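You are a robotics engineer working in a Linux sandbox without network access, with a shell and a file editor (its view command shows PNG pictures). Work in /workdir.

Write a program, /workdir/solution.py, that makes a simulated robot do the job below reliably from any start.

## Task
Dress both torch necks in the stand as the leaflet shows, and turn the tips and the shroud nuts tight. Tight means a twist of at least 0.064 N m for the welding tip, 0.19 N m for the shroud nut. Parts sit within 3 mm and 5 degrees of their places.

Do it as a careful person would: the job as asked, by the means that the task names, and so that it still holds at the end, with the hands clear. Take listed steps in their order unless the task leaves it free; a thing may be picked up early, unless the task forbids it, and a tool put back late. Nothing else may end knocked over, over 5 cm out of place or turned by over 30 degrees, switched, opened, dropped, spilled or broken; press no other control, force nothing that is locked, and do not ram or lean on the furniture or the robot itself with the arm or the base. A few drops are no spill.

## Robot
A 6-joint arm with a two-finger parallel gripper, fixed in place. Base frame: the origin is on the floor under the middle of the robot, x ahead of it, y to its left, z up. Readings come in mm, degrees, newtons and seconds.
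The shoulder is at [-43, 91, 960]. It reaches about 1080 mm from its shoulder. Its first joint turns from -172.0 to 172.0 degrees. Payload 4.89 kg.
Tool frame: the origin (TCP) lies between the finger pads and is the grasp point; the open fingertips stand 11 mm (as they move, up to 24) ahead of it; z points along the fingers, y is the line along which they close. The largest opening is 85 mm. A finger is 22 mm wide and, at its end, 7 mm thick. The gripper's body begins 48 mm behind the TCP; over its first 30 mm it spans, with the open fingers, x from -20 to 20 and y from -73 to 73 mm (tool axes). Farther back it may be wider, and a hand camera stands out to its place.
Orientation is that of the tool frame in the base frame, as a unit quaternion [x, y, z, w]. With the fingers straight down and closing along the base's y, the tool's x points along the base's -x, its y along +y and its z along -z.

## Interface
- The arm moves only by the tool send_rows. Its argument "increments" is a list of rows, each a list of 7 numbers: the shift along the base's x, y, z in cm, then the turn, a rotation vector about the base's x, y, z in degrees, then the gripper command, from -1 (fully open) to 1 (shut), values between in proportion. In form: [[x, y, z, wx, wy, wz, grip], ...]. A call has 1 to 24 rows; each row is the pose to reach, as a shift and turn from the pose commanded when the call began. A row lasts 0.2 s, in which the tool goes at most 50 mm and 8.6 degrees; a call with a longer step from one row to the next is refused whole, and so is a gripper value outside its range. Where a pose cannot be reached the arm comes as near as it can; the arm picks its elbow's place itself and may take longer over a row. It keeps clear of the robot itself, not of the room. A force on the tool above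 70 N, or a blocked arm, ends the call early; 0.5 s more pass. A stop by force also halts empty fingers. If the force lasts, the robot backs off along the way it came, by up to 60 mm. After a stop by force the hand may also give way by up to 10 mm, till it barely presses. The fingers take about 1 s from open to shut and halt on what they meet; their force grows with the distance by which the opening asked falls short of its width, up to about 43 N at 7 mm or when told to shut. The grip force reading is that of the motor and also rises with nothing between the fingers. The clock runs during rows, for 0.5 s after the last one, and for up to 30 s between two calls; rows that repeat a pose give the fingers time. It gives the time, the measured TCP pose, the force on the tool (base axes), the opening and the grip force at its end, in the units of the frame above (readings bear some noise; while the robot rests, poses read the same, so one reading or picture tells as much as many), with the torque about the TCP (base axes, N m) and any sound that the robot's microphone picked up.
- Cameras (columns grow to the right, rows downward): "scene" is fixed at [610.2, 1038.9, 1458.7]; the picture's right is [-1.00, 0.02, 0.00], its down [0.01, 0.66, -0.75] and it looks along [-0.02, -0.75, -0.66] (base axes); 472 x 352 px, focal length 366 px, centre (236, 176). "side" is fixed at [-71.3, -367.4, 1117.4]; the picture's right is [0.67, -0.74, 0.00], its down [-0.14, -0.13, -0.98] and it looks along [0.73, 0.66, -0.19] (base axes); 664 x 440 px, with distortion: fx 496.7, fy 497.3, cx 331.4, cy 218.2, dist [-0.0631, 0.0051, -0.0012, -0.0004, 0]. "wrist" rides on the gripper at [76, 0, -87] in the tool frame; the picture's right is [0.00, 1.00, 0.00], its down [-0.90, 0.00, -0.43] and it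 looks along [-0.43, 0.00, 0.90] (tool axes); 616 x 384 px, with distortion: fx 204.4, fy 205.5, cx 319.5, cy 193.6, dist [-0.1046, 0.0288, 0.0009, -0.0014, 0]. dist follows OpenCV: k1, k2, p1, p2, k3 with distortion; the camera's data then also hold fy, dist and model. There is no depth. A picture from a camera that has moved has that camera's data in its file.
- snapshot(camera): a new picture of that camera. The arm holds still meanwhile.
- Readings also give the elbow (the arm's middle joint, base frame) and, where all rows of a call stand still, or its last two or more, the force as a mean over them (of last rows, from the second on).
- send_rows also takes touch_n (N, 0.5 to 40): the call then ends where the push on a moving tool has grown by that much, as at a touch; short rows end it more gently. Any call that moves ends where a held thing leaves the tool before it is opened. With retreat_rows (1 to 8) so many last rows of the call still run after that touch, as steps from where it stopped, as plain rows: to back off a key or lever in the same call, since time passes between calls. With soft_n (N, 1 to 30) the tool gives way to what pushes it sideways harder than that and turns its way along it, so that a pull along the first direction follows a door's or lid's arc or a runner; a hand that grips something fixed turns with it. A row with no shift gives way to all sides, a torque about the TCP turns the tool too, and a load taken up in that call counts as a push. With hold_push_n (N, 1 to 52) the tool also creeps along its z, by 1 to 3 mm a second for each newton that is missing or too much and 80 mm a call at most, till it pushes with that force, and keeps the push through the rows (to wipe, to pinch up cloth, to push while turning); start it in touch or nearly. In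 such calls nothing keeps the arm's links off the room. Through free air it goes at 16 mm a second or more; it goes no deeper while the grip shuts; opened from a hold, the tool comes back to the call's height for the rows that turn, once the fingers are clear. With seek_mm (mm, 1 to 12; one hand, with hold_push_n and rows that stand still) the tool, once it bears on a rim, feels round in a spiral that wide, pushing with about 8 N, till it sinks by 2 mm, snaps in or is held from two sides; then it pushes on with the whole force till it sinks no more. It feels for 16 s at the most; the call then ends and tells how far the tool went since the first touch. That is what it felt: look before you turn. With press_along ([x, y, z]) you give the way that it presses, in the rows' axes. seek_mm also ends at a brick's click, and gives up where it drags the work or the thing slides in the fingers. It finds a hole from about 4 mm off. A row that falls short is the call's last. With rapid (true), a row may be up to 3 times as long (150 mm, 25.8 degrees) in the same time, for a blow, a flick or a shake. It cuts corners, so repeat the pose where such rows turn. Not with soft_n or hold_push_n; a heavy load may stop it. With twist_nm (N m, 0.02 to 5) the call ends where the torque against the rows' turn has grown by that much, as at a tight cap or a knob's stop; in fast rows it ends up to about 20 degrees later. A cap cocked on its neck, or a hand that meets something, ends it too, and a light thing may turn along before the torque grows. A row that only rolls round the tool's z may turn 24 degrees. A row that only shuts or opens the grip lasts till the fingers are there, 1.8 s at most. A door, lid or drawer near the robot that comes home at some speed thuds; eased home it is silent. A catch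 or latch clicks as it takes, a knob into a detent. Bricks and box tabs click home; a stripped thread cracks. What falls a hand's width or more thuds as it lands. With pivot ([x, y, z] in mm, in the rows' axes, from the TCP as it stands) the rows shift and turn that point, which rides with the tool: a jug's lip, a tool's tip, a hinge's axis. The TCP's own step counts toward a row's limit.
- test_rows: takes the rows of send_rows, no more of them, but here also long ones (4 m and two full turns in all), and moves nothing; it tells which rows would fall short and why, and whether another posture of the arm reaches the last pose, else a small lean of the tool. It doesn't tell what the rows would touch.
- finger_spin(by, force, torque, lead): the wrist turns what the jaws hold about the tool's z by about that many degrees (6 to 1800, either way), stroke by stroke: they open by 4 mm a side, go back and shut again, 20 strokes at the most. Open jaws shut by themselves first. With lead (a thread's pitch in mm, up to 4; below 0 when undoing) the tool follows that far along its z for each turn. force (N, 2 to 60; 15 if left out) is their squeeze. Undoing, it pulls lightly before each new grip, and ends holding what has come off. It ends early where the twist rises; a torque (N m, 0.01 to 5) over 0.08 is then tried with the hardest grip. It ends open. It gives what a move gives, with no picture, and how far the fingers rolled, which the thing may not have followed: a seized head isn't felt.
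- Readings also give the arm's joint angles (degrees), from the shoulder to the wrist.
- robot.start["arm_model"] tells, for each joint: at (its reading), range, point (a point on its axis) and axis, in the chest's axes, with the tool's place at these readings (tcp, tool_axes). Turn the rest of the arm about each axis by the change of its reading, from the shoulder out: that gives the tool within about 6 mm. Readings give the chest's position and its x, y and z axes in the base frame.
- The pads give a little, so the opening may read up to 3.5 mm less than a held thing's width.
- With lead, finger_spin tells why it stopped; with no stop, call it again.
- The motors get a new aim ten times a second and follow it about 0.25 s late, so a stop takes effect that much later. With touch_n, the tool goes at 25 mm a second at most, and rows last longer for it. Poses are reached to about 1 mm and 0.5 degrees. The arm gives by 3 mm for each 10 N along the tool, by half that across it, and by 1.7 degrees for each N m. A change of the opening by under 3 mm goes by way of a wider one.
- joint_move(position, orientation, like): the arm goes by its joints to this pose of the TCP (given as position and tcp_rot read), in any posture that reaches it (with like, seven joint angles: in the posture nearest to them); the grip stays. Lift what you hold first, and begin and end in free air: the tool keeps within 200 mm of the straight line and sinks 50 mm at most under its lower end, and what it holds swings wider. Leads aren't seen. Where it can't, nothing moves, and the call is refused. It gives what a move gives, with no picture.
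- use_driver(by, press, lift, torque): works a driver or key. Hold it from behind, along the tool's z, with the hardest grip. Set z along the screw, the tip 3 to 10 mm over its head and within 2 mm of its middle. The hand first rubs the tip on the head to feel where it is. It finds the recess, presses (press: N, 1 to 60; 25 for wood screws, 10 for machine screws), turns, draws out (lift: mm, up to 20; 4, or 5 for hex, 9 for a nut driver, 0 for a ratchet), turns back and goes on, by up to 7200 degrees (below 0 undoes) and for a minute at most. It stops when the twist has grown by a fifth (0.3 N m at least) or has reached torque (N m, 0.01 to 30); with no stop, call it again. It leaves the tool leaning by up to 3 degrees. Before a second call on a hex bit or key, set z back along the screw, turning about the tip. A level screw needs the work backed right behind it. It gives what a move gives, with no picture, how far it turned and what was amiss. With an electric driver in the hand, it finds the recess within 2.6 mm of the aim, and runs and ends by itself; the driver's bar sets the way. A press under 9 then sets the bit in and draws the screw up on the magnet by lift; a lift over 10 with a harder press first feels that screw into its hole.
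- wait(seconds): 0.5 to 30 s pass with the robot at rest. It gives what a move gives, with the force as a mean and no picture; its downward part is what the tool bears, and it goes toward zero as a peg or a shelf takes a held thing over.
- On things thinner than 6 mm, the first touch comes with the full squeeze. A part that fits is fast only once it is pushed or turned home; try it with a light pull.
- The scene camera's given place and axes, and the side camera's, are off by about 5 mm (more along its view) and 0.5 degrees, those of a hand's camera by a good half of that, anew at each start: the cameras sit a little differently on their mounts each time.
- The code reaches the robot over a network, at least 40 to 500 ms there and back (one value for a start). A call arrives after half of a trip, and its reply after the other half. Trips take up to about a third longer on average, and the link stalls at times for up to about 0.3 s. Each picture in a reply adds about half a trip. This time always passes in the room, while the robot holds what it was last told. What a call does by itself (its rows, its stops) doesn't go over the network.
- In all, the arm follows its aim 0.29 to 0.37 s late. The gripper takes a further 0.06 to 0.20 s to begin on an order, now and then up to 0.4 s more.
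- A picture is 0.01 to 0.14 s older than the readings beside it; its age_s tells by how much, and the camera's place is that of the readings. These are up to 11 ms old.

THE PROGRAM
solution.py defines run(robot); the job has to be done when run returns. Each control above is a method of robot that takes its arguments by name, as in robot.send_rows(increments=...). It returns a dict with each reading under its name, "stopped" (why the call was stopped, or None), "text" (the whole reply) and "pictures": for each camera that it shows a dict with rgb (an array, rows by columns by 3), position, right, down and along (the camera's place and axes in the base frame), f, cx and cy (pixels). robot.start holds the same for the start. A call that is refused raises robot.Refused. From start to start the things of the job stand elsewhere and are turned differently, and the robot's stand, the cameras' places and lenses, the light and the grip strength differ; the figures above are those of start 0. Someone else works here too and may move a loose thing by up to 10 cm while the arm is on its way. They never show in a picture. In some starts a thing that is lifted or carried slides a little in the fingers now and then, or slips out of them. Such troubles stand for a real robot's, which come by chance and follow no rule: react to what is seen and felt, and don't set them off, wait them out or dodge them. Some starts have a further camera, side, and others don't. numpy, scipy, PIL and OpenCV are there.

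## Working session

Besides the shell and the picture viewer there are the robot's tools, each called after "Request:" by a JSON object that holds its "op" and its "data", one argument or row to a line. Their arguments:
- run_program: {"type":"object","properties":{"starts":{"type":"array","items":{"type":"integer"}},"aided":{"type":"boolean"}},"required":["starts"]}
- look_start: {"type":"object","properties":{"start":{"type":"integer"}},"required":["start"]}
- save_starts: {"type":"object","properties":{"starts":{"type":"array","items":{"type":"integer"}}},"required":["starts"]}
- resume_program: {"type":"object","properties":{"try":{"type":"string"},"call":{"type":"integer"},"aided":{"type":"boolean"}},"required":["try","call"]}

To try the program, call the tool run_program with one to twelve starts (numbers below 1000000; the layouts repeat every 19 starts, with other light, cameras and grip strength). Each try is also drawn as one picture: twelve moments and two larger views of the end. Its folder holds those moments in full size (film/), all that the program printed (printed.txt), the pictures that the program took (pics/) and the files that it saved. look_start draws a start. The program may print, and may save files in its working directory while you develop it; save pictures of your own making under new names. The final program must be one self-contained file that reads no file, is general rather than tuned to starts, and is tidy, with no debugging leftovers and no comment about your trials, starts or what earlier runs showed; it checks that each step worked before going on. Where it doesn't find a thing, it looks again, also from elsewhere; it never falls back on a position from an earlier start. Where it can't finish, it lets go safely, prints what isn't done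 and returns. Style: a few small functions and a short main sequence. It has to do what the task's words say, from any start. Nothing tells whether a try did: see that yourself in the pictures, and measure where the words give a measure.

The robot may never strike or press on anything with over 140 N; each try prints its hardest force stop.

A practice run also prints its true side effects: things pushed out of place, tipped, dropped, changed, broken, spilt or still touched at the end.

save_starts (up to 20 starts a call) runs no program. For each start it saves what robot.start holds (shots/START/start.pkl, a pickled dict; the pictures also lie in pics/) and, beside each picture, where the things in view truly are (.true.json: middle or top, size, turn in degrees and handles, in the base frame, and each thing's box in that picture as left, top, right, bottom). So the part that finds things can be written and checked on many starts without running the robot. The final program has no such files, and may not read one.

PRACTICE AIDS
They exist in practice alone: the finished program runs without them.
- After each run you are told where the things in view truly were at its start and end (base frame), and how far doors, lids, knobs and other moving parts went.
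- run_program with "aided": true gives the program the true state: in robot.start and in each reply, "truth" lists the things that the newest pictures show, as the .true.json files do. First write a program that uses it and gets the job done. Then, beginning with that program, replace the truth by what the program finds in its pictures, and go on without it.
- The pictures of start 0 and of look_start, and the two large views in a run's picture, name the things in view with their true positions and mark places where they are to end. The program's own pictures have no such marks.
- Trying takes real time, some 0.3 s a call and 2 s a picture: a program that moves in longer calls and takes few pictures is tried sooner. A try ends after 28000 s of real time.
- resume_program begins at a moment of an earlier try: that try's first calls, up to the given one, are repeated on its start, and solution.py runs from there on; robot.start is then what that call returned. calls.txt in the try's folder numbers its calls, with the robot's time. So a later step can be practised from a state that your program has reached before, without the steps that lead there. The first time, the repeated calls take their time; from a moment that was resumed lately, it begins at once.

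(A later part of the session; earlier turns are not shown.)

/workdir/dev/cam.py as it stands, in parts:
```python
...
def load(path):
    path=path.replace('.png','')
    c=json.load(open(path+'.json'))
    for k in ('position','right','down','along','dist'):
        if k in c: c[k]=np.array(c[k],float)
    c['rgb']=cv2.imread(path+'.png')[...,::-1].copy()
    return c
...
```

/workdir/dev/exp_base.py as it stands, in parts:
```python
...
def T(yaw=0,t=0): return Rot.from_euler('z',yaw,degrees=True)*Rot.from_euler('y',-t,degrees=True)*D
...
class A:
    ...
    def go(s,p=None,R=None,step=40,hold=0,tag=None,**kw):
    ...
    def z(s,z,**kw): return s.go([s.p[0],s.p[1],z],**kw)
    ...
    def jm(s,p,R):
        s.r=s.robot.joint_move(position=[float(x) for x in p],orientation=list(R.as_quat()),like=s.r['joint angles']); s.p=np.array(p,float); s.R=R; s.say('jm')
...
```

Request:
{"op": "run_program", "data": {
  "starts": [40,42,43,44,45,46,47,48,50,51],
  "aided": true
}}

```text
start 40: the program ran to its end; ended at 291 s after 186 calls; force stops 0; side effects: none; picture: runs/013_start40/film.png
truly, at the start (base frame, mm): insulator ring middle [502.0, 624.0, 747.0], turned 33.0 degrees; gas diffuser middle [823.0, 322.0, 750.0], turned 72.0 degrees; spatter guard middle [545.0, 354.0, 747.0], turned -63.0 degrees; gas shroud middle [630.0, 154.0, 776.0], turned 93.0 degrees; insulator ring middle [636.0, 569.0, 747.0], turned 140.0 degrees; gas diffuser middle [493.0, 379.0, 750.0], turned 27.0 degrees; spatter guard middle [792.0, 617.0, 747.0], turned 2.0 degrees; gas shroud middle [785.0, 43.0, 776.0], turned -113.0 degrees; welding tip middle [715.0, 94.0, 802.0], turned 2.0 degrees; shroud nut middle [771.0, 265.0, 748.0], turned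 -88.0 degrees; welding tip middle [717.0, 49.0, 802.0], turned 2.0 degrees; shroud nut middle [527.0, 228.0, 748.0], turned -137.0 degrees
truly, at the end (base frame, mm): insulator ring middle [502.0, 624.0, 747.0], turned 39.0 degrees; gas diffuser middle [824.0, 322.0, 750.0], turned 72.0 degrees; spatter guard middle [545.0, 354.0, 747.0], turned -66.0 degrees; gas shroud middle [631.0, 154.0, 776.0], turned 93.0 degrees; neck liner middle [714.0, 139.0, 772.0], turned -88.0 degrees; insulator ring middle [636.0, 569.0, 747.0], turned 141.0 degrees; gas diffuser middle [494.0, 379.0, 750.0], turned 26.0 degrees; spatter guard middle [792.0, 617.0, 747.0], turned 2.0 degrees; gas shroud middle [784.0, 43.0, 776.0], turned -115.0 degrees; welding tip middle [716.0, 94.0, 802.0], turned 2.0 degrees; shroud nut middle [849.0, 192.0, 747.0], turned -165.0 degrees; welding tip middle [718.0, 49.0, 802.0], turned 2.0 degrees; shroud nut middle [529.0, 230.0, 748.0], turned -138.0 degrees; tip holder middle [714.0, 116.0, 764.0], turned -88.0 degrees

start 42: the program ran to its end; ended at 321 s after 190 calls; force stops 0; side effects: none; picture: runs/013_start42/film.png
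truly, at the start (base frame, mm): neck liner middle [839.0, 235.0, 772.0], turned -107.0 degrees; insulator ring middle [623.0, 449.0, 747.0], turned -6.0 degrees; gas diffuser middle [762.0, 702.0, 750.0], turned -89.0 degrees; spatter guard middle [760.0, 623.0, 747.0], turned 5.0 degrees; gas shroud middle [531.0, 76.0, 776.0], turned -42.0 degrees; neck liner middle [826.0, 192.0, 772.0], turned -107.0 degrees; insulator ring middle [525.0, 532.0, 747.0], turned 108.0 degrees; gas diffuser middle [751.0, 552.0, 750.0], turned -110.0 degrees; spatter guard middle [564.0, 604.0, 747.0], turned -112.0 degrees; gas shroud middle [638.0, -4.0, 776.0], turned 81.0 degrees; welding tip middle [813.0, 149.0, 802.0], turned -17.0 degrees; shroud nut middle [660.0, 248.0, 748.0], turned -114.0 degrees; welding tip middle [800.0, 106.0, 802.0], turned -17.0 degrees; shroud nut middle [807.0, 18.0, 748.0], turned 131.0 degrees
truly, at the end (base frame, mm): neck liner middle [839.0, 236.0, 772.0], turned -107.0 degrees; insulator ring middle [624.0, 449.0, 747.0], turned -6.0 degrees; gas diffuser middle [762.0, 702.0, 750.0], turned -89.0 degrees; spatter guard middle [760.0, 623.0, 747.0], turned 5.0 degrees; gas shroud middle [532.0, 75.0, 776.0], turned -42.0 degrees; neck liner middle [825.0, 192.0, 772.0], turned -107.0 degrees; insulator ring middle [525.0, 534.0, 747.0], turned 109.0 degrees; gas diffuser middle [751.0, 552.0, 750.0], turned -110.0 degrees; spatter guard middle [564.0, 605.0, 747.0], turned -112.0 degrees; gas shroud middle [637.0, -3.0, 776.0], turned 80.0 degrees; welding tip middle [813.0, 149.0, 802.0], turned -17.0 degrees; shroud nut middle [661.0, 248.0, 748.0], turned -114.0 degrees; welding tip middle [800.0, 107.0, 802.0], turned -17.0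 degrees; shroud nut middle [808.0, 20.0, 748.0], turned 132.0 degrees; tip holder middle [819.0, 171.0, 764.0], turned -107.0 degrees; leaflet middle [997.0, 382.0, 873.0], turned -90.0 degrees

start 43: the program ran to its end; ended at 255 s after 155 calls; force stops 0; side effects: none; picture: runs/013_start43/film.png
truly, at the start (base frame, mm): insulator ring middle [749.0, 578.0, 747.0], turned 63.0 degrees; gas diffuser middle [614.0, 374.0, 750.0], turned -20.0 degrees; spatter guard middle [641.0, 258.0, 747.0], turned 52.0 degrees; gas shroud middle [745.0, -180.0, 776.0], turned 117.0 degrees; insulator ring middle [694.0, 520.0, 747.0], turned -77.0 degrees; gas diffuser middle [736.0, 527.0, 750.0], turned -103.0 degrees; spatter guard middle [780.0, 486.0, 747.0], turned -20.0 degrees; gas shroud middle [761.0, -68.0, 776.0], turned 72.0 degrees; welding tip middle [867.0, 2.0, 802.0], turned -10.0 degrees; shroud nut middle [681.0, 75.0, 748.0], turned -90.0 degrees; welding tip middle [859.0, -42.0, 802.0], turned -10.0 degrees; shroud nut middle [631.0, 188.0, 748.0], turned -165.0 degrees
truly, at the end (base frame, mm): neck liner middle [884.0, 91.0, 772.0], turned -100.0 degrees; insulator ring middle [749.0, 578.0, 747.0], turned 63.0 degrees; gas diffuser middle [614.0, 374.0, 750.0], turned -19.0 degrees; spatter guard middle [641.0, 258.0, 747.0], turned 51.0 degrees; gas shroud middle [745.0, -179.0, 776.0], turned 119.0 degrees; neck liner middle [875.0, 46.0, 772.0], turned -100.0 degrees; insulator ring middle [693.0, 520.0, 747.0], turned -77.0 degrees; gas diffuser middle [736.0, 527.0, 750.0], turned -103.0 degrees; spatter guard middle [780.0, 486.0, 747.0], turned -20.0 degrees; gas shroud middle [761.0, -68.0, 776.0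], turned 73.0 degrees; welding tip middle [867.0, 3.0, 802.0], turned -10.0 degrees; shroud nut middle [681.0, 75.0, 748.0], turned -89.0 degrees; welding tip middle [859.0, -42.0, 802.0], turned -10.0 degrees; shroud nut middle [631.0, 188.0, 748.0], turned -164.0 degrees; tip holder middle [871.0, 24.0, 764.0], turned -100.0 degrees; leaflet middle [965.0, 396.0, 873.0], turned -94.0 degrees

start 44: the program ran to its end; ended at 298 s after 181 calls; force stops 0; side effects: none; picture: runs/013_start44/film.png
truly, at the start (base frame, mm): neck liner middle [817.0, 127.0, 772.0], turned -98.0 degrees; insulator ring middle [755.0, 402.0, 747.0], turned -114.0 degrees; gas diffuser middle [547.0, 274.0, 750.0], turned -152.0 degrees; spatter guard middle [598.0, 244.0, 747.0], turned 41.0 degrees; gas shroud middle [610.0, -153.0, 776.0], turned -51.0 degrees; insulator ring middle [756.0, 473.0, 747.0], turned -69.0 degrees; gas diffuser middle [582.0, 533.0, 750.0], turned 38.0 degrees; spatter guard middle [539.0, 410.0, 747.0], turned -175.0 degrees; gas shroud middle [626.0, -1.0, 776.0], turned 52.0 degrees; welding tip middle [804.0, 38.0, 802.0], turned -8.0 degrees; shroud nut middle [917.0, -52.0, 748.0], turned 73.0 degrees; welding tip middle [798.0, -7.0, 802.0], turned -8.0 degrees; shroud nut middle [786.0, 331.0, 748.0], turned -116.0 degrees
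truly, at the end (base frame, mm): insulator ring middle [709.0, 503.0, 747.0], turned 176.0 degrees; gas diffuser middle [561.0, 263.0, 750.0], turned -170.0 degrees; spatter guard middle [534.0, 219.0, 747.0], turned 40.0 degrees; gas shroud middle [610.0, -152.0, 776.0], turned -52.0 degrees; insulator ring middle [754.0, 473.0, 747.0], turned -71.0 degrees; gas diffuser middle [581.0, 533.0, 750.0], turned 37.0 degrees; spatter guard middle [543.0, 416.0, 747.0], turned 171.0 degrees; gas shroud middle [621.0, -1.0, 776.0], turned 41.0 degrees; welding tip middle [805.0, 37.0, 802.0], turned -8.0 degrees; shroud nut middle [917.0, -52.0, 748.0], turned 73.0 degrees; welding tip middle [798.0, -7.0, 802.0], turned -8.0 degrees; shroud nut middle [786.0, 331.0, 748.0], turned -116.0 degrees; leaflet middle [996.0, 231.0, 873.0], turned -90.0 degrees; tip holder middle [808.0, 60.0, 764.0], turned -98.0 degrees

start 45: the program ran to its end; ended at 264 s after 155 calls; force stops 0; side effects: none; picture: runs/013_start45/film.png
truly, at the start (base frame, mm): insulator ring middle [520.0, 612.0, 747.0], turned 175.0 degrees; gas diffuser middle [843.0, 330.0, 750.0], turned -107.0 degrees; spatter guard middle [702.0, 703.0, 747.0], turned -4.0 degrees; gas shroud middle [889.0, 245.0, 776.0], turned 6.0 degrees; insulator ring middle [555.0, 383.0, 747.0], turned -76.0 degrees; gas diffuser middle [903.0, 374.0, 750.0], turned -66.0 degrees; spatter guard middle [691.0, 467.0, 747.0], turned 59.0 degrees; gas shroud middle [771.0, 177.0, 776.0], turned 160.0 degrees; welding tip middle [808.0, 15.0, 802.0], turned -32.0 degrees; shroud nut middle [504.0, 46.0, 748.0], turned 52.0 degrees; welding tip middle [785.0, -24.0, 802.0], turned -32.0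 degrees; shroud nut middle [628.0, 316.0, 748.0], turned 100.0 degrees
truly, at the end (base frame, mm): neck liner middle [856.0, 91.0, 772.0], turned -122.0 degrees; insulator ring middle [520.0, 612.0, 747.0], turned 174.0 degrees; gas diffuser middle [841.0, 332.0, 750.0], turned -104.0 degrees; spatter guard middle [702.0, 703.0, 747.0], turned -4.0 degrees; gas shroud middle [889.0, 245.0, 776.0], turned 6.0 degrees; insulator ring middle [553.0, 384.0, 747.0], turned -75.0 degrees; gas diffuser middle [903.0, 374.0, 750.0], turned -66.0 degrees; spatter guard middle [690.0, 465.0, 747.0], turned 60.0 degrees; gas shroud middle [772.0, 178.0, 776.0], turned 159.0 degrees; welding tip middle [808.0, 14.0, 802.0], turned -32.0 degrees; shroud nut middle [504.0, 45.0, 748.0], turned 53.0 degrees; welding tip middle [786.0, -24.0, 802.0], turned -32.0 degrees; shroud nut middle [553.0, 286.0, 747.0], turned 37.0 degrees; tip holder middle [820.0, 34.0, 764.0], turned -122.0 degrees

start 46: the program ran to its end; ended at 365 s after 208 calls; force stops 0; side effects: none; picture: runs/013_start46/film.png
truly, at the start (base frame, mm): neck liner middle [835.0, 9.0, 772.0], turned -104.0 degrees; insulator ring middle [875.0, 115.0, 747.0], turned -107.0 degrees; gas diffuser middle [902.0, 213.0, 750.0], turned 118.0 degrees; spatter guard middle [678.0, 298.0, 747.0], turned 84.0 degrees; gas shroud middle [956.0, -190.0, 776.0], turned 103.0 degrees; neck liner middle [825.0, -35.0, 772.0], turned -104.0 degrees; insulator ring middle [850.0, 268.0, 747.0], turned 10.0 degrees; gas diffuser middle [799.0, 379.0, 750.0], turned 19.0 degrees; spatter guard middle [724.0, 409.0, 747.0], turned 122.0 degrees; gas shroud middle [699.0, -119.0, 776.0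], turned 77.0 degrees; welding tip middle [814.0, -78.0, 802.0], turned -14.0 degrees; shroud nut middle [685.0, 42.0, 748.0], turned -148.0 degrees; welding tip middle [804.0, -122.0, 802.0], turned -14.0 degrees; shroud nut middle [651.0, -58.0, 748.0], turned 161.0 degrees
truly, at the end (base frame, mm): neck liner middle [835.0, 8.0, 772.0], turned -103.0 degrees; insulator ring middle [875.0, 115.0, 747.0], turned -107.0 degrees; gas diffuser middle [902.0, 213.0, 750.0], turned 118.0 degrees; spatter guard middle [678.0, 296.0, 747.0], turned 85.0 degrees; gas shroud middle [956.0, -190.0, 776.0], turned 103.0 degrees; neck liner middle [825.0, -35.0, 772.0], turned -104.0 degrees; insulator ring middle [851.0, 268.0, 747.0], turned 9.0 degrees; gas diffuser middle [799.0, 379.0, 750.0], turned 21.0 degrees; spatter guard middle [724.0, 409.0, 747.0], turned 122.0 degrees; gas shroud middle [699.0, -119.0, 776.0], turned 76.0 degrees; welding tip middle [813.0, -79.0, 802.0], turned -14.0 degrees; shroud nut middle [684.0, 43.0, 748.0], turned -149.0 degrees; welding tip middle [804.0, -122.0, 802.0], turned -14.0 degrees; shroud nut middle [651.0, -58.0, 748.0], turned 161.0 degrees; tip holder middle [819.0, -57.0, 764.0], turned -104.0 degrees

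start 47: the program ran to its end; ended at 331 s after 191 calls; force stops 0; side effects: none; picture: runs/013_start47/film.png
truly, at the start (base frame, mm): neck liner middle [881.0, 44.0, 772.0], turned -103.0 degrees; insulator ring middle [904.0, 344.0, 747.0], turned -2.0 degrees; gas diffuser middle [894.0, 254.0, 750.0], turned 52.0 degrees; spatter guard middle [586.0, 279.0, 747.0], turned -35.0 degrees; gas shroud middle [683.0, -55.0, 776.0], turned 165.0 degrees; neck liner middle [872.0, 0.0, 772.0], turned -103.0 degrees; insulator ring middle [686.0, 330.0, 747.0], turned 172.0 degrees; gas diffuser middle [830.0, 459.0, 750.0], turned 159.0 degrees; spatter guard middle [664.0, 191.0, 747.0], turned 37.0 degrees; gas shroud middle [695.0, 38.0, 776.0], turned 27.0 degrees; welding tip middle [862.0, -44.0, 802.0], turned -13.0 degrees; shroud nut middle [672.0, 123.0, 748.0], turned -49.0 degrees; welding tip middle [852.0, -88.0, 802.0], turned -13.0 degrees; shroud nut middle [659.0, 265.0, 748.0], turned 143.0 degrees
truly, at the end (base frame, mm): neck liner middle [879.0, 45.0, 772.0], turned -102.0 degrees; insulator ring middle [904.0, 344.0, 747.0], turned -2.0 degrees; gas diffuser middle [894.0, 254.0, 750.0], turned 52.0 degrees; spatter guard middle [587.0, 279.0, 747.0], turned -35.0 degrees; gas shroud middle [682.0, -54.0, 776.0], turned 163.0 degrees; neck liner middle [871.0, 0.0, 772.0], turned -102.0 degrees; insulator ring middle [687.0, 329.0, 747.0], turned 174.0 degrees; gas diffuser middle [830.0, 459.0, 750.0], turned 159.0 degrees; spatter guard middle [663.0, 191.0, 747.0], turned 36.0 degrees; gas shroud middle [695.0, 39.0, 776.0], turned 26.0 degrees; welding tip middle [860.0, -44.0, 802.0], turned -14.0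 degrees; shroud nut middle [671.0, 121.0, 748.0], turned -51.0 degrees; welding tip middle [851.0, -88.0, 802.0], turned -13.0 degrees; shroud nut middle [657.0, 264.0, 748.0], turned 142.0 degrees; tip holder middle [866.0, -22.0, 764.0], turned -102.0 degrees; leaflet middle [1053.0, 288.0, 873.0], turned -92.0 degrees

start 48: the program ran to its end; ended at 363 s after 190 calls; force stops 0; side effects: none; picture: runs/013_start48/film.png
truly, at the start (base frame, mm): neck liner middle [875.0, 215.0, 772.0], turned -81.0 degrees; insulator ring middle [774.0, 558.0, 747.0], turned 155.0 degrees; gas diffuser middle [665.0, 486.0, 750.0], turned 46.0 degrees; spatter guard middle [688.0, 655.0, 747.0], turned -8.0 degrees; gas shroud middle [824.0, -78.0, 776.0], turned 54.0 degrees; neck liner middle [882.0, 171.0, 772.0], turned -81.0 degrees; insulator ring middle [592.0, 533.0, 747.0], turned 51.0 degrees; gas diffuser middle [830.0, 549.0, 750.0], turned 142.0 degrees; spatter guard middle [648.0, 609.0, 747.0], turned 110.0 degrees; gas shroud middle [814.0, 1.0, 776.0], turned 160.0 degrees; welding tip middle [889.0, 126.0, 802.0], turned 9.0 degrees; shroud nut middle [706.0, 126.0, 748.0], turned -123.0 degrees; welding tip middle [897.0, 82.0, 802.0], turned 9.0 degrees; shroud nut middle [607.0, 77.0, 748.0], turned 12.0 degrees
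truly, at the end (base frame, mm): neck liner middle [874.0, 215.0, 772.0], turned -81.0 degrees; insulator ring middle [774.0, 558.0, 747.0], turned 155.0 degrees; gas diffuser middle [664.0, 487.0, 750.0], turned 48.0 degrees; spatter guard middle [688.0, 655.0, 747.0], turned -8.0 degrees; gas shroud middle [824.0, -78.0, 776.0], turned 53.0 degrees; neck liner middle [881.0, 172.0, 772.0], turned -81.0 degrees; insulator ring middle [593.0, 532.0, 747.0], turned 51.0 degrees; gas diffuser middle [830.0, 549.0, 750.0], turned 142.0 degrees; spatter guard middle [649.0, 610.0, 747.0], turned 111.0 degrees; gas shroud middle [815.0, 0.0, 776.0], turned 160.0 degrees; welding tip middle [889.0, 127.0, 802.0], turned 9.0 degrees; shroud nut middle [706.0, 126.0, 748.0], turned -122.0 degrees; welding tip middle [896.0, 82.0, 802.0], turned 9.0 degrees; shroud nut middle [607.0, 78.0, 748.0], turned 12.0 degrees; tip holder middle [886.0, 149.0, 764.0], turned -81.0 degrees

start 50: the program ran to its end; ended at 314 s after 189 calls; force stops 0; side effects: none; picture: runs/013_start50/film.png
truly, at the start (base frame, mm): neck liner middle [830.0, 186.0, 772.0], turned -108.0 degrees; insulator ring middle [591.0, 409.0, 747.0], turned 146.0 degrees; gas diffuser middle [862.0, 295.0, 750.0], turned 64.0 degrees; spatter guard middle [798.0, 364.0, 747.0], turned -101.0 degrees; gas shroud middle [584.0, 124.0, 776.0], turned 45.0 degrees; neck liner middle [816.0, 143.0, 772.0], turned -108.0 degrees; insulator ring middle [556.0, 477.0, 747.0], turned 59.0 degrees; gas diffuser middle [804.0, 646.0, 750.0], turned 43.0 degrees; spatter guard middle [649.0, 435.0, 747.0], turned 33.0 degrees; gas shroud middle [604.0, -46.0, 776.0], turned 138.0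 degrees; welding tip middle [802.0, 100.0, 802.0], turned -18.0 degrees; shroud nut middle [697.0, 87.0, 748.0], turned -165.0 degrees; welding tip middle [788.0, 57.0, 802.0], turned -18.0 degrees; shroud nut middle [654.0, 286.0, 748.0], turned -12.0 degrees
truly, at the end (base frame, mm): neck liner middle [829.0, 186.0, 772.0], turned -108.0 degrees; insulator ring middle [527.0, 351.0, 747.0], turned 146.0 degrees; gas diffuser middle [862.0, 295.0, 750.0], turned 64.0 degrees; spatter guard middle [799.0, 362.0, 747.0], turned -102.0 degrees; gas shroud middle [585.0, 123.0, 776.0], turned 45.0 degrees; neck liner middle [816.0, 143.0, 772.0], turned -108.0 degrees; insulator ring middle [556.0, 477.0, 747.0], turned 59.0 degrees; gas diffuser middle [804.0, 646.0, 750.0], turned 43.0 degrees; spatter guard middle [650.0, 435.0, 747.0], turned 33.0 degrees; gas shroud middle [604.0, -46.0, 776.0], turned 137.0 degrees; welding tip middle [801.0, 100.0, 802.0], turned -18.0 degrees; shroud nut middle [697.0, 87.0, 748.0], turned -165.0 degrees; welding tip middle [788.0, 57.0, 802.0], turned -18.0 degrees; shroud nut middle [654.0, 286.0, 748.0], turned -12.0 degrees; tip holder middle [809.0, 122.0, 764.0], turned -108.0 degrees; leaflet middle [997.0, 368.0, 873.0], turned -92.0 degrees

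start 51: the program ran to its end; ended at 377 s after 240 calls; force stops 0; side effects: none; picture: runs/013_start51/film.png
truly, at the start (base frame, mm): neck liner middle [662.0, 47.0, 772.0], turned -103.0 degrees; insulator ring middle [562.0, 100.0, 747.0], turned 105.0 degrees; gas diffuser middle [656.0, 498.0, 750.0], turned -21.0 degrees; spatter guard middle [509.0, 491.0, 747.0], turned -142.0 degrees; gas shroud middle [758.0, -116.0, 776.0], turned -131.0 degrees; neck liner middle [651.0, 3.0, 772.0], turned -103.0 degrees; insulator ring middle [754.0, 243.0, 747.0], turned 127.0 degrees; gas diffuser middle [612.0, 417.0, 750.0], turned -143.0 degrees; spatter guard middle [565.0, 558.0, 747.0], turned 175.0 degrees; gas shroud middle [568.0, 274.0, 776.0], turned -157.0 degrees; welding tip middle [641.0, -41.0, 802.0], turned -13.0 degrees; shroud nut middle [766.0, 148.0, 748.0], turned 126.0 degrees; welding tip middle [631.0, -85.0, 802.0], turned -13.0 degrees; shroud nut middle [427.0, -17.0, 748.0], turned 19.0 degrees
truly, at the end (base frame, mm): insulator ring middle [562.0, 99.0, 747.0], turned 106.0 degrees; gas diffuser middle [657.0, 498.0, 750.0], turned -20.0 degrees; spatter guard middle [510.0, 491.0, 747.0], turned -143.0 degrees; gas shroud middle [759.0, -116.0, 776.0], turned -132.0 degrees; insulator ring middle [754.0, 243.0, 747.0], turned 125.0 degrees; gas diffuser middle [612.0, 417.0, 750.0], turned -144.0 degrees; spatter guard middle [565.0, 557.0, 747.0], turned 176.0 degrees; gas shroud middle [568.0, 274.0, 776.0], turned -158.0 degrees; welding tip middle [642.0, -41.0, 802.0], turned -13.0 degrees; shroud nut middle [766.0, 147.0, 748.0], turned 127.0 degrees; welding tip middle [632.0, -85.0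, 802.0], turned -13.0 degrees; shroud nut middle [427.0, -16.0, 748.0], turned 19.0 degrees; tip holder middle [646.0, -19.0, 764.0], turned -103.0 degrees
```

```bash
cd /workdir; for s in 40 42 43 44 45 46 47 48 50 51; do echo "== $s $(grep -c '##' runs/013_start$s/ev.txt)"; cat runs/013_start$s/err.txt 2>/dev/null; grep -v '  ok' runs/013_start$s/ev.txt | awk '/^##/{h=$0;next}{if(h)print h; h=""; print}' | cut -c1-420; done
```

```text
== 40 11
## welding tip ([715.0, 94.0, 802.0], 2.0, 0) t 0.9
  SLID 4 [2. 0. 1.] 0 11.9 11.9
## welding tip ([717.0, 49.0, 802.0], 2.0, 0) t 29.3
  SLID 1 [ 1.  1. -2.] 0 12.0 12.0
  SLID 4 [ 1.  1. -2.] 0 12.0 12.0
## insulator ring ([502.0, 624.0, 747.0], 33.0, 0) t 54.2
  SLID 1 [ 0. -2. -0.] 0 21.4 21.2
## gas diffuser ([823.0, 322.0, 750.0], 72.0, 0) t 109.2
  SLID 1 [-1. -1. -2.] 0 21.4 21.4
## gas diffuser ([493.0, 379.0, 750.0], 27.0, 0) t 136.8
  SLID 1 [-2.  0. -1.] 0 21.2 21.2
  SLID 4 [2. 0. 1.] 0 21.2 21.2
## spatter guard ([545.0, 354.0, 747.0], -63.0, 0) t 163.3
  SLID 4 [-2.  1.  2.] 0 21.5 21.5
## gas shroud ([630.0, 154.0, 776.0], 93.0, 0) t 188.9
  SLID 4 [-1. -2.  0.] 0 28.7 28.7
## gas shroud ([785.0, 43.0, 776.0], -113.0, 0) t 215.5
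  SLID 4 [-1.  0.  2.] 0 28.7 28.7
## shroud nut ([771.0, 265.0, 748.0], -88.0, 0) t 241.9
STOP 1 257.9 [772.2, 264.2, 974.8] 0.0 0.2, -40.2]|elbow: [320.6, 55.3, 1296.0]|joints allow a turn about the tool's z of: [210.0, -130.0]|chest position: [0.2, 0.1, 960.0]|chest axes: [[1.0, 0.0, 0.0], [0.0, 1.0, 0.0], [0.0, 0.0, 1.0]]|heard: thud|stopped in row 5: the held thing left the tool; the commanded pose is now the measured one
 now [([849.0, 192.0, 747.0], -165.0, 180), ([527.0, 228.0, 748.0], -137.0, 0)]
## shroud nut ([527.0, 228.0, 748.0], -137.0, 0) t 263.9
  SLID 1 [ 1.  0. -2.] 0 40.8 40.8
  SLID 4 [2. 1. 0.] 0 40.8 40.8
== 42 11
## neck liner ([839.0, 235.0, 772.0], -107.0, 0) t 0.9
  SLID 1 [ 0. -1.  4.] 0 7.4 7.4
  SLID 4 [-3.  0.  2.] 0 7.4 7.4
## neck liner ([826.0, 192.0, 772.0], -107.0, 0) t 32.0
  SLID 4 [-2.  1. -2.] 0 7.6 7.6
## welding tip ([813.0, 149.0, 802.0], -17.0, 0) t 59.8
MOVED at 975 ([812.0, 149.0, 802.0], -17.0, 0)
  SLID 1 [ 1.  1. -3.] 0 12.3 12.3
  SLID 4 [ 0. -3. -3.] 0 12.3 12.3
## welding tip ([800.0, 106.0, 802.0], -17.0, 0) t 88.8
  SLID 1 [ 1.  2. -2.] 0 11.9 11.9
## insulator ring ([623.0, 449.0, 747.0], -6.0, 0) t 116.2
  SLID 1 [-1. -1. -3.] 0 21.0 21.0
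  SLID 4 [3. 0. 1.] 0 21.0 21.0
## insulator ring ([525.0, 532.0, 747.0], 108.0, 0) t 146.2
  SLID 1 [-2.  2.  1.] 0 20.8 20.8
  SLID 4 [1. 2. 2.] 0 20.8 20.8
## spatter guard ([564.0, 604.0, 747.0], -112.0, 0) t 175.9
  SLID 1 [-2.  1.  1.] 0 22.2 22.2
  SLID 4 [ 1. -2.  1.] 0 22.2 22.2
## gas shroud ([531.0, 76.0, 776.0], -42.0, 0) t 204.1
  SLID 4 [ 0. -2. -1.] 0 28.8 28.8
## gas shroud ([638.0, -4.0, 776.0], 81.0, 0) t 234.1
  SLID 4 [2. 3. 3.] 0 28.4 28.4
## shroud nut ([660.0, 248.0, 748.0], -114.0, 0) t 262.3
  SLID 1 [ 2.  1. -1.] 0 40.8 40.8
  SLID 4 [3. 1. 3.] 0 40.8 40.8
## shroud nut ([807.0, 18.0, 748.0], 131.0, 0) t 291.9
  SLID 4 [-3.  2. -3.] 0 40.4 40.4
== 43 9
## welding tip ([867.0, 2.0, 802.0], -10.0, 0) t 0.9
  SLID 1 [-1. -0. -2.] 0 11.9 11.9
  SLID 4 [ 0. -0. -3.] 0 11.9 11.9
## welding tip ([859.0, -42.0, 802.0], -10.0, 0) t 29.5
  SLID 4 [1. 2. 0.] 0 11.9 11.9
## insulator ring ([694.0, 520.0, 747.0], -77.0, 0) t 55.2
  SLID 1 [ 1. -1.  2.] 0 22.0 22.0
  SLID 4 [ 1. -1. -2.] 0 22.0 22.0
## gas diffuser ([614.0, 374.0, 750.0], -20.0, 0) t 84.1
  SLID 1 [ 2.  0. -0.] 0 21.9 21.9
## gas shroud ([745.0, -180.0, 776.0], 117.0, 0) t 138.2
  SLID 4 [-2.  0. -1.] 0 28.4 28.4
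## gas shroud ([761.0, -68.0, 776.0], 72.0, 0) t 168.1
  SLID 1 [1. 2. 0.] 0 29.0 29.0
## shroud nut ([681.0, 75.0, 748.0], -90.0, 0) t 196.8
  SLID 1 [ 0.  2. -3.] 0 40.0 40.0
  SLID 4 [-1. -2. -1.] 0 40.0 40.0
## shroud nut ([631.0, 188.0, 748.0], -165.0, 0) t 225.5
  SLID 1 [ 2. -1.  0.] 0 40.9 40.9
== 44 12
## welding tip ([804.0, 38.0, 802.0], -8.0, 0) t 30.5
MOVED at 975 ([805.0, 38.0, 802.0], -8.0, 0)
  SLID 1 [ 0. -1. -2.] 0 11.9 11.9
## welding tip ([798.0, -7.0, 802.0], -8.0, 0) t 58.1
  SLID 1 [ 1.  1. -2.] 0 12.3 12.3
## insulator ring ([755.0, 402.0, 747.0], -114.0, 0) t 84.6
  SLID 1 [ 2.  0. -0.] 0 21.9 21.9
STOP 3 106.1 [755.3, 401.0, 975.1] 0.0 8, -69.8]|elbow: [342.7, 108.7, 1260.4]|joints allow a turn about the tool's z of: [240.0, -100.0]|chest position: [0.0, -0.1, 960.1]|chest axes: [[1.0, 0.0, 0.0], [0.0, 1.0, 0.0], [0.0, 0.0, 1.0]]|heard: thud|stopped in row 5: the held thing left the tool; the commanded pose is now the measured one
 now [([709.0, 503.0, 747.0], 176.0, 0), ([756.0, 473.0, 747.0], -69.0, 0)]
## insulator ring ([756.0, 473.0, 747.0], -69.0, 0) t 112.0
  SLID 4 [-2. -1.  3.] 0 20.9 20.9
## gas diffuser ([547.0, 274.0, 750.0], -152.0, 0) t 139.4
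  SLID 1 [  12.  -10. -205.] 3 21.8 12.7
STOP 2 158.0 [547.0, 273.0, 974.5] 0.0 |elbow: [137.2, 29.1, 1377.4]|joints allow a turn about the tool's z of: [130.0, -220.0]|chest position: [-0.4, -0.2, 960.1]|chest axes: [[1.0, 0.0001, 0.0004], [-0.0001, 1.0, 0.0001], [-0.0004, -0.0001, 1.0]]|stopped in row 2: the held thing left the tool; the commanded pose is now the measured one
 now [([561.0, 263.0, 750.0], -170.0, 0), ([582.0, 533.0, 750.0], 38.0, 0)]
## gas diffuser ([582.0, 533.0, 750.0], 38.0, 0) t 163.9
  SLID 4 [ 1. -2.  0.] 0 21.7 21.7
## spatter guard ([598.0, 244.0, 747.0], 41.0, 0) t 193.1
EMPTY ([534.0, 219.0, 747.0], 40.0, 0)
## spatter guard ([539.0, 410.0, 747.0], -175.0, 0) t 210.1
STOP 0 225.5 [539.4, 412.1, 827.4] 0.0  [-0.03, 0.02, 0.01]|grip_width: 0.0|grasp_force: 27.2|joint angles: [28.5, 31.2, 0.0, 99.2, 130.3, 90.2, -42.0]|elbow: [247.9, 110.3, 1326.4]|joints allow a turn about the tool's z of: [210.0, -130.0]|chest position: [0.0, -0.1, 960.1]|chest axes: [[1.0, 0.0, 0.0], [0.0, 1.0, 0.0], [0.0, 0.0, 1.0]]
 now [([534.0, 219.0, 747.0], 40.0, 0), ([543.0, 416.0, 747.0], 171.0, 0)]
## gas shroud ([610.0, -153.0, 776.0], -51.0, 0) t 231.8
  SLID 1 [-3.  2.  2.] 0 29.0 29.0
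  SLID 4 [-1.  2. -1.] 0 29.0 29.0
## gas shroud ([626.0, -1.0, 776.0], 52.0, 0) t 263.8
STOP 0 280.1 [625.8, -1.1, 853.2] 0.1 , 131.5, 90.1, -73.7]|elbow: [212.6, -32.1, 1356.1]|joints allow a turn about the tool's z of: [240.0, -100.0]|chest position: [0.0, -0.1, 960.1]|chest axes: [[1.0, 0.0, 0.0], [0.0, 1.0, 0.0], [0.0, 0.0, 1.0]]|stopped in row 9: the held thing left the tool; the commanded pose is now the measured one
 now [([610.0, -152.0, 776.0], -52.0, 0), ([621.0, -1.0, 776.0], 41.0, 0)]
## shroud nut ([786.0, 331.0, 748.0], -116.0, 0) t 286.5
hit [785.8, 331.5, 794.7]
== 45 9
## welding tip ([808.0, 15.0, 802.0], -32.0, 0) t 1.0
  SLID 1 [ 2.  0. -1.] 0 12.0 12.0
  SLID 4 [ 0. -2. -1.] 0 12.0 12.0
## welding tip ([785.0, -24.0, 802.0], -32.0, 0) t 31.4
  SLID 1 [-3.  0.  0.] 0 12.0 12.0
  SLID 4 [-2.  0.  0.] 0 12.0 12.0
## insulator ring ([520.0, 612.0, 747.0], 175.0, 0) t 58.7
  SLID 1 [-2. -3. -1.] 0 21.3 21.3
  SLID 4 [-1.  4.  0.] 0 21.3 21.3
## insulator ring ([555.0, 383.0, 747.0], -76.0, 0) t 90.1
  SLID 4 [-1.  2. -1.] 0 21.9 21.9
## gas diffuser ([843.0, 330.0, 750.0], -107.0, 0) t 118.3
  SLID 1 [-3. -1. -1.] 0 22.0 22.0
  SLID 4 [-2.  1.  3.] 0 22.0 22.0
## spatter guard ([691.0, 467.0, 747.0], 59.0, 0) t 148.4
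  SLID 4 [-2. -1.  0.] 0 21.7 21.7
## gas shroud ([771.0, 177.0, 776.0], 160.0, 0) t 177.0
  SLID 1 [-2.  0.  3.] 0 28.9 28.9
## shroud nut ([504.0, 46.0, 748.0], 52.0, 0) t 206.5
  SLID 4 [-2.  1.  1.] 0 40.2 40.2
## shroud nut ([628.0, 316.0, 748.0], 100.0, 0) t 236.0
STOP 3 257.2 [630.4, 317.8, 975.5] 0.0 .1, 48.3]|elbow: [224.9, 57.6, 1348.3]|joints allow a turn about the tool's z of: [120.0, -220.0]|chest position: [-0.1, -0.1, 960.0]|chest axes: [[1.0, 0.0, 0.0], [0.0, 1.0, 0.0], [0.0, 0.0, 1.0]]|heard: thud|stopped in row 5: the held thing left the tool; the commanded pose is now the measured one
 now [([504.0, 45.0, 748.0], 53.0, 0), ([553.0, 286.0, 747.0], 37.0, 180)]
== 46 12
## neck liner ([825.0, -35.0, 772.0], -104.0, 0) t 32.4
  SLID 1 [0. 1. 2.] 0 7.6 7.6
## welding tip ([814.0, -78.0, 802.0], -14.0, 0) t 60.6
MOVED at 975 ([814.0, -79.0, 802.0], -14.0, 0)
## welding tip ([804.0, -122.0, 802.0], -14.0, 0) t 90.4
MOVED at 975 ([803.0, -122.0, 802.0], -14.0, 0)
  SLID 4 [3. 0. 0.] 0 11.9 11.9
## insulator ring ([875.0, 115.0, 747.0], -107.0, 0) t 119.8
  SLID 4 [ 1. -2. -1.] 0 21.9 21.9
## insulator ring ([850.0, 268.0, 747.0], 10.0, 0) t 150.9
  SLID 1 [-2.  1.  2.] 0 21.8 21.8
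  SLID 4 [-1.  2.  2.] 0 21.8 21.8
## gas diffuser ([799.0, 379.0, 750.0], 19.0, 0) t 182.2
  SLID 1 [1. 2. 1.] 0 21.5 21.5
  SLID 4 [0. 1. 2.] 0 21.5 21.5
## spatter guard ([678.0, 298.0, 747.0], 84.0, 0) t 211.3
  SLID 4 [-3.  0.  0.] 0 21.3 21.3
## spatter guard ([724.0, 409.0, 747.0], 122.0, 0) t 241.6
  SLID 4 [1. 1. 2.] 0 21.0 21.0
## shroud nut ([685.0, 42.0, 748.0], -148.0, 0) t 302.8
  SLID 1 [ 1.  1. -2.] 0 40.4 40.4
## shroud nut ([651.0, -58.0, 748.0], 161.0, 0) t 333.7
  SLID 1 [ 0.  1. -2.] 0 41.2 41.2
== 47 11
## neck liner ([881.0, 44.0, 772.0], -103.0, 0) t 1.0
  SLID 1 [1. 3. 2.] 0 7.6 7.6
  SLID 4 [-1. -2.  3.] 0 7.6 7.6
## neck liner ([872.0, 0.0, 772.0], -103.0, 0) t 32.5
MOVED at 975 ([871.0, 0.0, 772.0], -103.0, 0)
  SLID 1 [-2.  2.  2.] 0 7.5 7.5
## welding tip ([862.0, -44.0, 802.0], -13.0, 0) t 61.8
MOVED at 975 ([861.0, -44.0, 802.0], -12.0, 0)
  SLID 4 [0. 1. 4.] 0 12.2 12.2
## welding tip ([852.0, -88.0, 802.0], -13.0, 0) t 91.1
  SLID 1 [-1. -1. -2.] 1 12.0 12.0
  SLID 4 [-2.  2. -1.] 0 12.0 12.0
## insulator ring ([686.0, 330.0, 747.0], 172.0, 0) t 119.4
  SLID 1 [-3.  1. -2.] 0 21.2 21.2
## spatter guard ([586.0, 279.0, 747.0], -35.0, 0) t 150.3
  SLID 1 [-1. -2. -0.] 0 22.1 22.1
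## gas shroud ([683.0, -55.0, 776.0], 165.0, 0) t 210.0
  SLID 1 [1. 1. 3.] 0 28.6 28.6
  SLID 4 [ 3. -1.  1.] 0 28.6 28.6
## gas shroud ([695.0, 38.0, 776.0], 27.0, 0) t 239.4
  SLID 4 [-2.  0.  1.] 0 28.6 28.6
## shroud nut ([672.0, 123.0, 748.0], -49.0, 0) t 270.0
  SLID 1 [-3. -1.  1.] 0 40.4 40.4
  SLID 4 [ 0. -1.  2.] 0 40.4 40.4
## shroud nut ([659.0, 265.0, 748.0], 143.0, 0) t 301.6
  SLID 1 [ 2. -2. -2.] 0 40.4 40.4
== 48 11
## neck liner ([875.0, 215.0, 772.0], -81.0, 0) t 1.3
  SLID 1 [-1.  1. -2.] 1 7.5 7.5
## neck liner ([882.0, 171.0, 772.0], -81.0, 0) t 36.2
  SLID 1 [-3.  1. -1.] 0 7.4 7.4
## welding tip ([889.0, 126.0, 802.0], 9.0, 0) t 67.2
MOVED at 975 ([889.0, 127.0, 802.0], 9.0, 0)
## welding tip ([897.0, 82.0, 802.0], 9.0, 0) t 99.8
  SLID 4 [-2.  0.  0.] 0 12.1 12.1
## insulator ring ([592.0, 533.0, 747.0], 51.0, 0) t 131.0
  SLID 1 [ 3. -1. -1.] 0 21.6 21.6
  SLID 4 [ 0. -3. -1.] 0 21.6 21.6
## gas diffuser ([665.0, 486.0, 750.0], 46.0, 0) t 165.4
  SLID 4 [-2.  1.  2.] 0 21.4 21.4
## gas shroud ([824.0, -78.0, 776.0], 54.0, 0) t 230.3
  SLID 1 [-2.  1. -1.] 0 29.0 29.0
  SLID 4 [-1.  1.  2.] 0 29.0 29.0
## shroud nut ([706.0, 126.0, 748.0], -123.0, 0) t 297.3
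  SLID 1 [-2.  0. -2.] 0 40.4 40.4
  SLID 4 [2. 0. 0.] 0 40.4 40.4
== 50 12
## neck liner ([830.0, 186.0, 772.0], -108.0, 0) t 1.0
  SLID 1 [-2.  1.  0.] 0 7.5 7.5
## neck liner ([816.0, 143.0, 772.0], -108.0, 0) t 31.1
  SLID 1 [-1.  0. -2.] 0 7.9 7.9
  SLID 4 [-2.  0.  1.] 0 7.9 7.9
## welding tip ([802.0, 100.0, 802.0], -18.0, 0) t 57.9
  SLID 1 [-2.  2. -2.] 0 11.8 11.8
  SLID 4 [-1.  2. -2.] 0 11.8 11.8
## welding tip ([788.0, 57.0, 802.0], -18.0, 0) t 84.7
  SLID 4 [ 0. -2. -1.] 0 12.0 12.0
## insulator ring ([591.0, 409.0, 747.0], 146.0, 0) t 111.5
EMPTY ([556.0, 477.0, 747.0], 59.0, 0)
## insulator ring ([556.0, 477.0, 747.0], 59.0, 0) t 128.7
  SLID 4 [-1. -2. -1.] 0 21.2 21.2
## spatter guard ([798.0, 364.0, 747.0], -101.0, 0) t 156.5
  SLID 1 [-1.  0. -2.] 0 21.3 21.3
  SLID 4 [ 1.  0. -2.] 0 21.3 21.3
## spatter guard ([649.0, 435.0, 747.0], 33.0, 0) t 187.1
  SLID 1 [2. 0. 1.] 0 21.7 21.7
## gas shroud ([584.0, 124.0, 776.0], 45.0, 0) t 215.4
  SLID 1 [ 1.  0. -3.] 0 28.8 28.8
  SLID 4 [ 0.  0. -2.] 0 28.8 28.8
## gas shroud ([604.0, -46.0, 776.0], 138.0, 0) t 243.9
  SLID 1 [0. 0. 2.] 0 28.8 28.8
  SLID 4 [-1. -1.  3.] 0 28.8 28.8
## shroud nut ([654.0, 286.0, 748.0], -12.0, 0) t 301.2
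hit [654.7, 286.4, 771.4]
== 51 14
## neck liner ([651.0, 3.0, 772.0], -103.0, 0) t 29.4
  SLID 4 [ 2.  0. -2.] 0 7.5 7.5
## welding tip ([641.0, -41.0, 802.0], -13.0, 0) t 54.5
  SLID 4 [ 0.  1. -2.] 0 12.2 12.2
## insulator ring ([562.0, 100.0, 747.0], 105.0, 0) t 105.0
  SLID 1 [ 0.  2. -2.] 0 22.2 22.2
  SLID 4 [ 1.  2. -2.] 0 22.2 22.2
## insulator ring ([754.0, 243.0, 747.0], 127.0, 0) t 131.3
  SLID 1 [ 0. -1.  2.] 1 21.3 21.3
## gas diffuser ([612.0, 417.0, 750.0], -143.0, 0) t 186.7
  SLID 1 [ 2.  1. -0.] 0 22.0 22.0
  SLID 4 [1. 2. 1.] 0 22.0 22.0
## spatter guard ([509.0, 491.0, 747.0], -142.0, 0) t 213.1
  SLID 1 [ 2.  2. -1.] 0 21.5 21.5
## spatter guard ([565.0, 558.0, 747.0], 175.0, 0) t 239.0
  SLID 1 [-2. -2.  1.] 0 21.4 21.4
  SLID 4 [ 0. -2. -1.] 0 21.4 21.4
## gas shroud ([758.0, -116.0, 776.0], -131.0, 0) t 265.4
  SLID 4 [2. 0. 0.] 0 28.9 28.9
## gas shroud ([568.0, 274.0, 776.0], -157.0, 0) t 294.7
  SLID 4 [0. 3. 0.] 0 28.8 28.8
## shroud nut ([427.0, -17.0, 748.0], 19.0, 0) t 349.1
  SLID 1 [ 2.  2. -3.] 0 40.9 40.9
  SLID 4 [ 1.  2. -1.] 0 40.9 40.9
```

```bash
cd /workdir; sed -n 1,6p runs/013_start42/calls.txt | cut -c1-250; ls runs/013_start42/pics | head -8; python3 - <<'E'
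import json,glob,numpy as np
np.set_printoptions(suppress=True,precision=1)
for s in (41,42,45,47):
    d=glob.glob(f'runs/01[23]_start{s}')
    d=sorted(d)[-1]
    out=[]
    for f in sorted(glob.glob(d+'/pics/*wrist.json'))[1:13]:
        c=json.load(open(f)); out.append((f[-14:-11],np.round(c['position'],1).tolist(),c.get('age_s')))
    print(s,out)
E
grep -A3 '##' runs/013_start42/ev.txt | head -20
```

```text
1 0.9 s send_rows
2 1.2 s snapshot
3 4.0 s send_rows
4 7.2 s send_rows
5 7.4 s snapshot
6 9.1 s send_rows
000_scene.json
000_scene.png
000_side.json
000_side.png
000_wrist.json
000_wrist.png
002_scene.json
002_scene.png
41 [('005', [692.8, 312.0, 1061.3], 0.074), ('008', [691.9, 312.1, 923.0], 0.094), ('014', [693.1, 312.1, 1060.4], 0.083), ('019', [692.7, 312.7, 912.7], 0.085), ('027', [647.4, 406.3, 1062.1], 0.084), ('029', [647.9, 405.3, 923.6], 0.093), ('033', [647.4, 406.4, 854.9], 0.066), ('039', [669.8, 117.9, 1061.4], 0.085), ('042', [671.2, 118.4, 925.3], 0.061), ('048', [670.3, 119.0, 1061.5], 0.083), ('053', [669.3, 118.4, 914.6], 0.072), ('061', [634.2, 234.5, 1061.4], 0.067)]
42 [('006', [765.5, 254.9, 1062.6], 0.036), ('008', [768.1, 257.4, 969.1], 0.027), ('015', [765.8, 255.4, 1064.7], 0.024), ('020', [763.3, 256.7, 961.6], 0.05), ('027', [753.2, 215.2, 1062.5], 0.027), ('030', [752.6, 214.4, 969.5], 0.031), ('036', [752.5, 213.5, 1060.6], 0.04), ('041', [751.9, 214.8, 958.0], 0.027), ('049', [740.1, 169.0, 1062.3], 0.025), ('052', [739.5, 170.6, 969.0], 0.031), ('059', [739.8, 171.4, 1060.4], 0.036), ('064', [738.7, 167.8, 960.0], 0.036)]
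45 [('006', [744.2, 56.9, 1060.4], 0.037), ('008', [743.3, 55.4, 970.6], 0.036), ('015', [744.1, 55.9, 1060.4], 0.037), ('020', [742.6, 54.2, 961.1], 0.044), ('027', [720.0, 16.2, 1061.4], 0.029), ('030', [718.7, 14.6, 969.7], 0.039), ('036', [717.8, 16.1, 1061.3], 0.023), ('041', [718.5, 16.3, 960.9], 0.017), ('049', [444.7, 602.7, 1062.4], 0.025), ('051', [446.7, 599.9, 921.7], 0.027), ('058', [442.4, 599.7, 1060.5], 0.034), ('063', [444.0, 606.0, 913.4], 0.035)]
47 [('006', [808.0, 59.5, 1060.0], 0.02), ('008', [804.5, 58.0, 970.5], 0.033), ('015', [807.9, 64.4, 1062.0], 0.023), ('020', [806.2, 59.5, 962.6], 0.034), ('027', [796.9, 18.8, 1061.4], 0.026), ('031', [793.8, 18.2, 971.0], 0.024), ('038', [795.2, 18.8, 1061.8], 0.047), ('043', [797.2, 16.3, 958.6], 0.038), ('050', [787.1, -28.6, 1060.3], 0.036), ('054', [785.7, -26.4, 970.9], 0.047), ('061', [788.0, -26.6, 1060.6], 0.03), ('066', [786.6, -26.2, 965.8], 0.041)]
## neck liner ([839.0, 235.0, 772.0], -107.0, 0) t 0.9
  SLID 1 [ 0. -1.  4.] 0 7.4 7.4
  SLID 4 [-3.  0.  2.] 0 7.4 7.4
## neck liner ([826.0, 192.0, 772.0], -107.0, 0) t 32.0
  ok 1 [-1.  0. -1.] 0 7.6 7.6
  SLID 4 [-2.  1. -2.] 0 7.6 7.6
## welding tip ([813.0, 149.0, 802.0], -17.0, 0) t 59.8
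MOVED at 975 ([812.0, 149.0, 802.0], -17.0, 0)
  SLID 1 [ 1.  1. -3.] 0 12.3 12.3
  SLID 4 [ 0. -3. -3.] 0 12.3 12.3
## welding tip ([800.0, 106.0, 802.0], -17.0, 0) t 88.8
  SLID 1 [ 1.  2. -2.] 0 11.9 11.9
  ok 4 [ 1.  0. -1.] 0 11.9 11.9
## insulator ring ([623.0, 449.0, 747.0], -6.0, 0) t 116.2
  SLID 1 [-1. -1. -3.] 0 21.0 21.0
  SLID 4 [3. 0. 1.] 0 21.0 21.0
## insulator ring ([525.0, 532.0, 747.0], 108.0, 0) t 146.2
  SLID 1 [-2.  2.  1.] 0 20.8 20.8
  SLID 4 [1. 2. 2.] 0 20.8 20.8
## spatter guard ([564.0, 604.0, 747.0], -112.0, 0) t 175.9
```

```bash
cd /workdir; cat dev/exp_base.py > solution.py; cat >> solution.py <<'E'
def run(robot):
    try: run2(robot)
    except Exception: import traceback; open('err.txt','w').write(traceback.format_exc())
def run2(robot):
    a=A(robot); ev=open('ev.txt','w')
    np.set_printoptions(suppress=True,precision=1,sign=' ',floatmode='fixed')
    def err(r): return np.r_[np.array(r['position'])-a.p,(Rot.from_quat(r['tcp_rot'])*a.R.inv()).as_rotvec(degrees=True)]
    def rep(tag,n=2):
        e=[err(a.r)]+[err(robot.wait(seconds=0.5))[:3] for i in range(n)]
        print(tag,a.r['t'],*e,file=ev,flush=True)
    a.z(1100); rep('up')
    a.go([700,100,1000],T(10)); rep('fast',4)
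    a.z(900); rep('fastz')
    a.z(1000); rep('fastz')
    a.z(900,step=20); rep('z20')
    a.z(1000,step=10); rep('z10')
    a.z(950,step=5); rep('z5')
    a.z(920,step=3); rep('z3')
    a.z(900,step=2); rep('z2')
    a.z(880,step=2,touch_n=8); rep('z2t')
    a.z(1000); rep('fastz')
    a.go(hold=3); rep('still')
    a.go(hold=3); rep('still')
    a.jm([720,-50,1000],T(0)); rep('jm')
    a.jm([720,-50,990],T(0)); rep('jm')
    a.jm([720,-50,990],T(0)); rep('jm0')
    a.z(970,step=3); rep('z3')
    a.go([723,-50,970],step=3); rep('x3')
    a.go([723,-48,970],step=3); rep('y2')
    a.go([722,-48,970],step=3); rep('x-1')
    a.z(940,step=3); rep('z3')
    a.z(1000,step=40,hold=4); rep('fast+hold')
    a.z(900,step=40,hold=4); rep('fast+hold')
    for k in range(3):
        rows=[[0,0,z/10,0,0,0,a.g] for z in (-1)**k*np.array([10,35,65,85,93,96,98,99,100])]
        a.r=robot.send_rows(increments=rows); a.p=a.p+[0,0,100*(-1)**k]; rep('ease')
E
```

```text
(no output)
```

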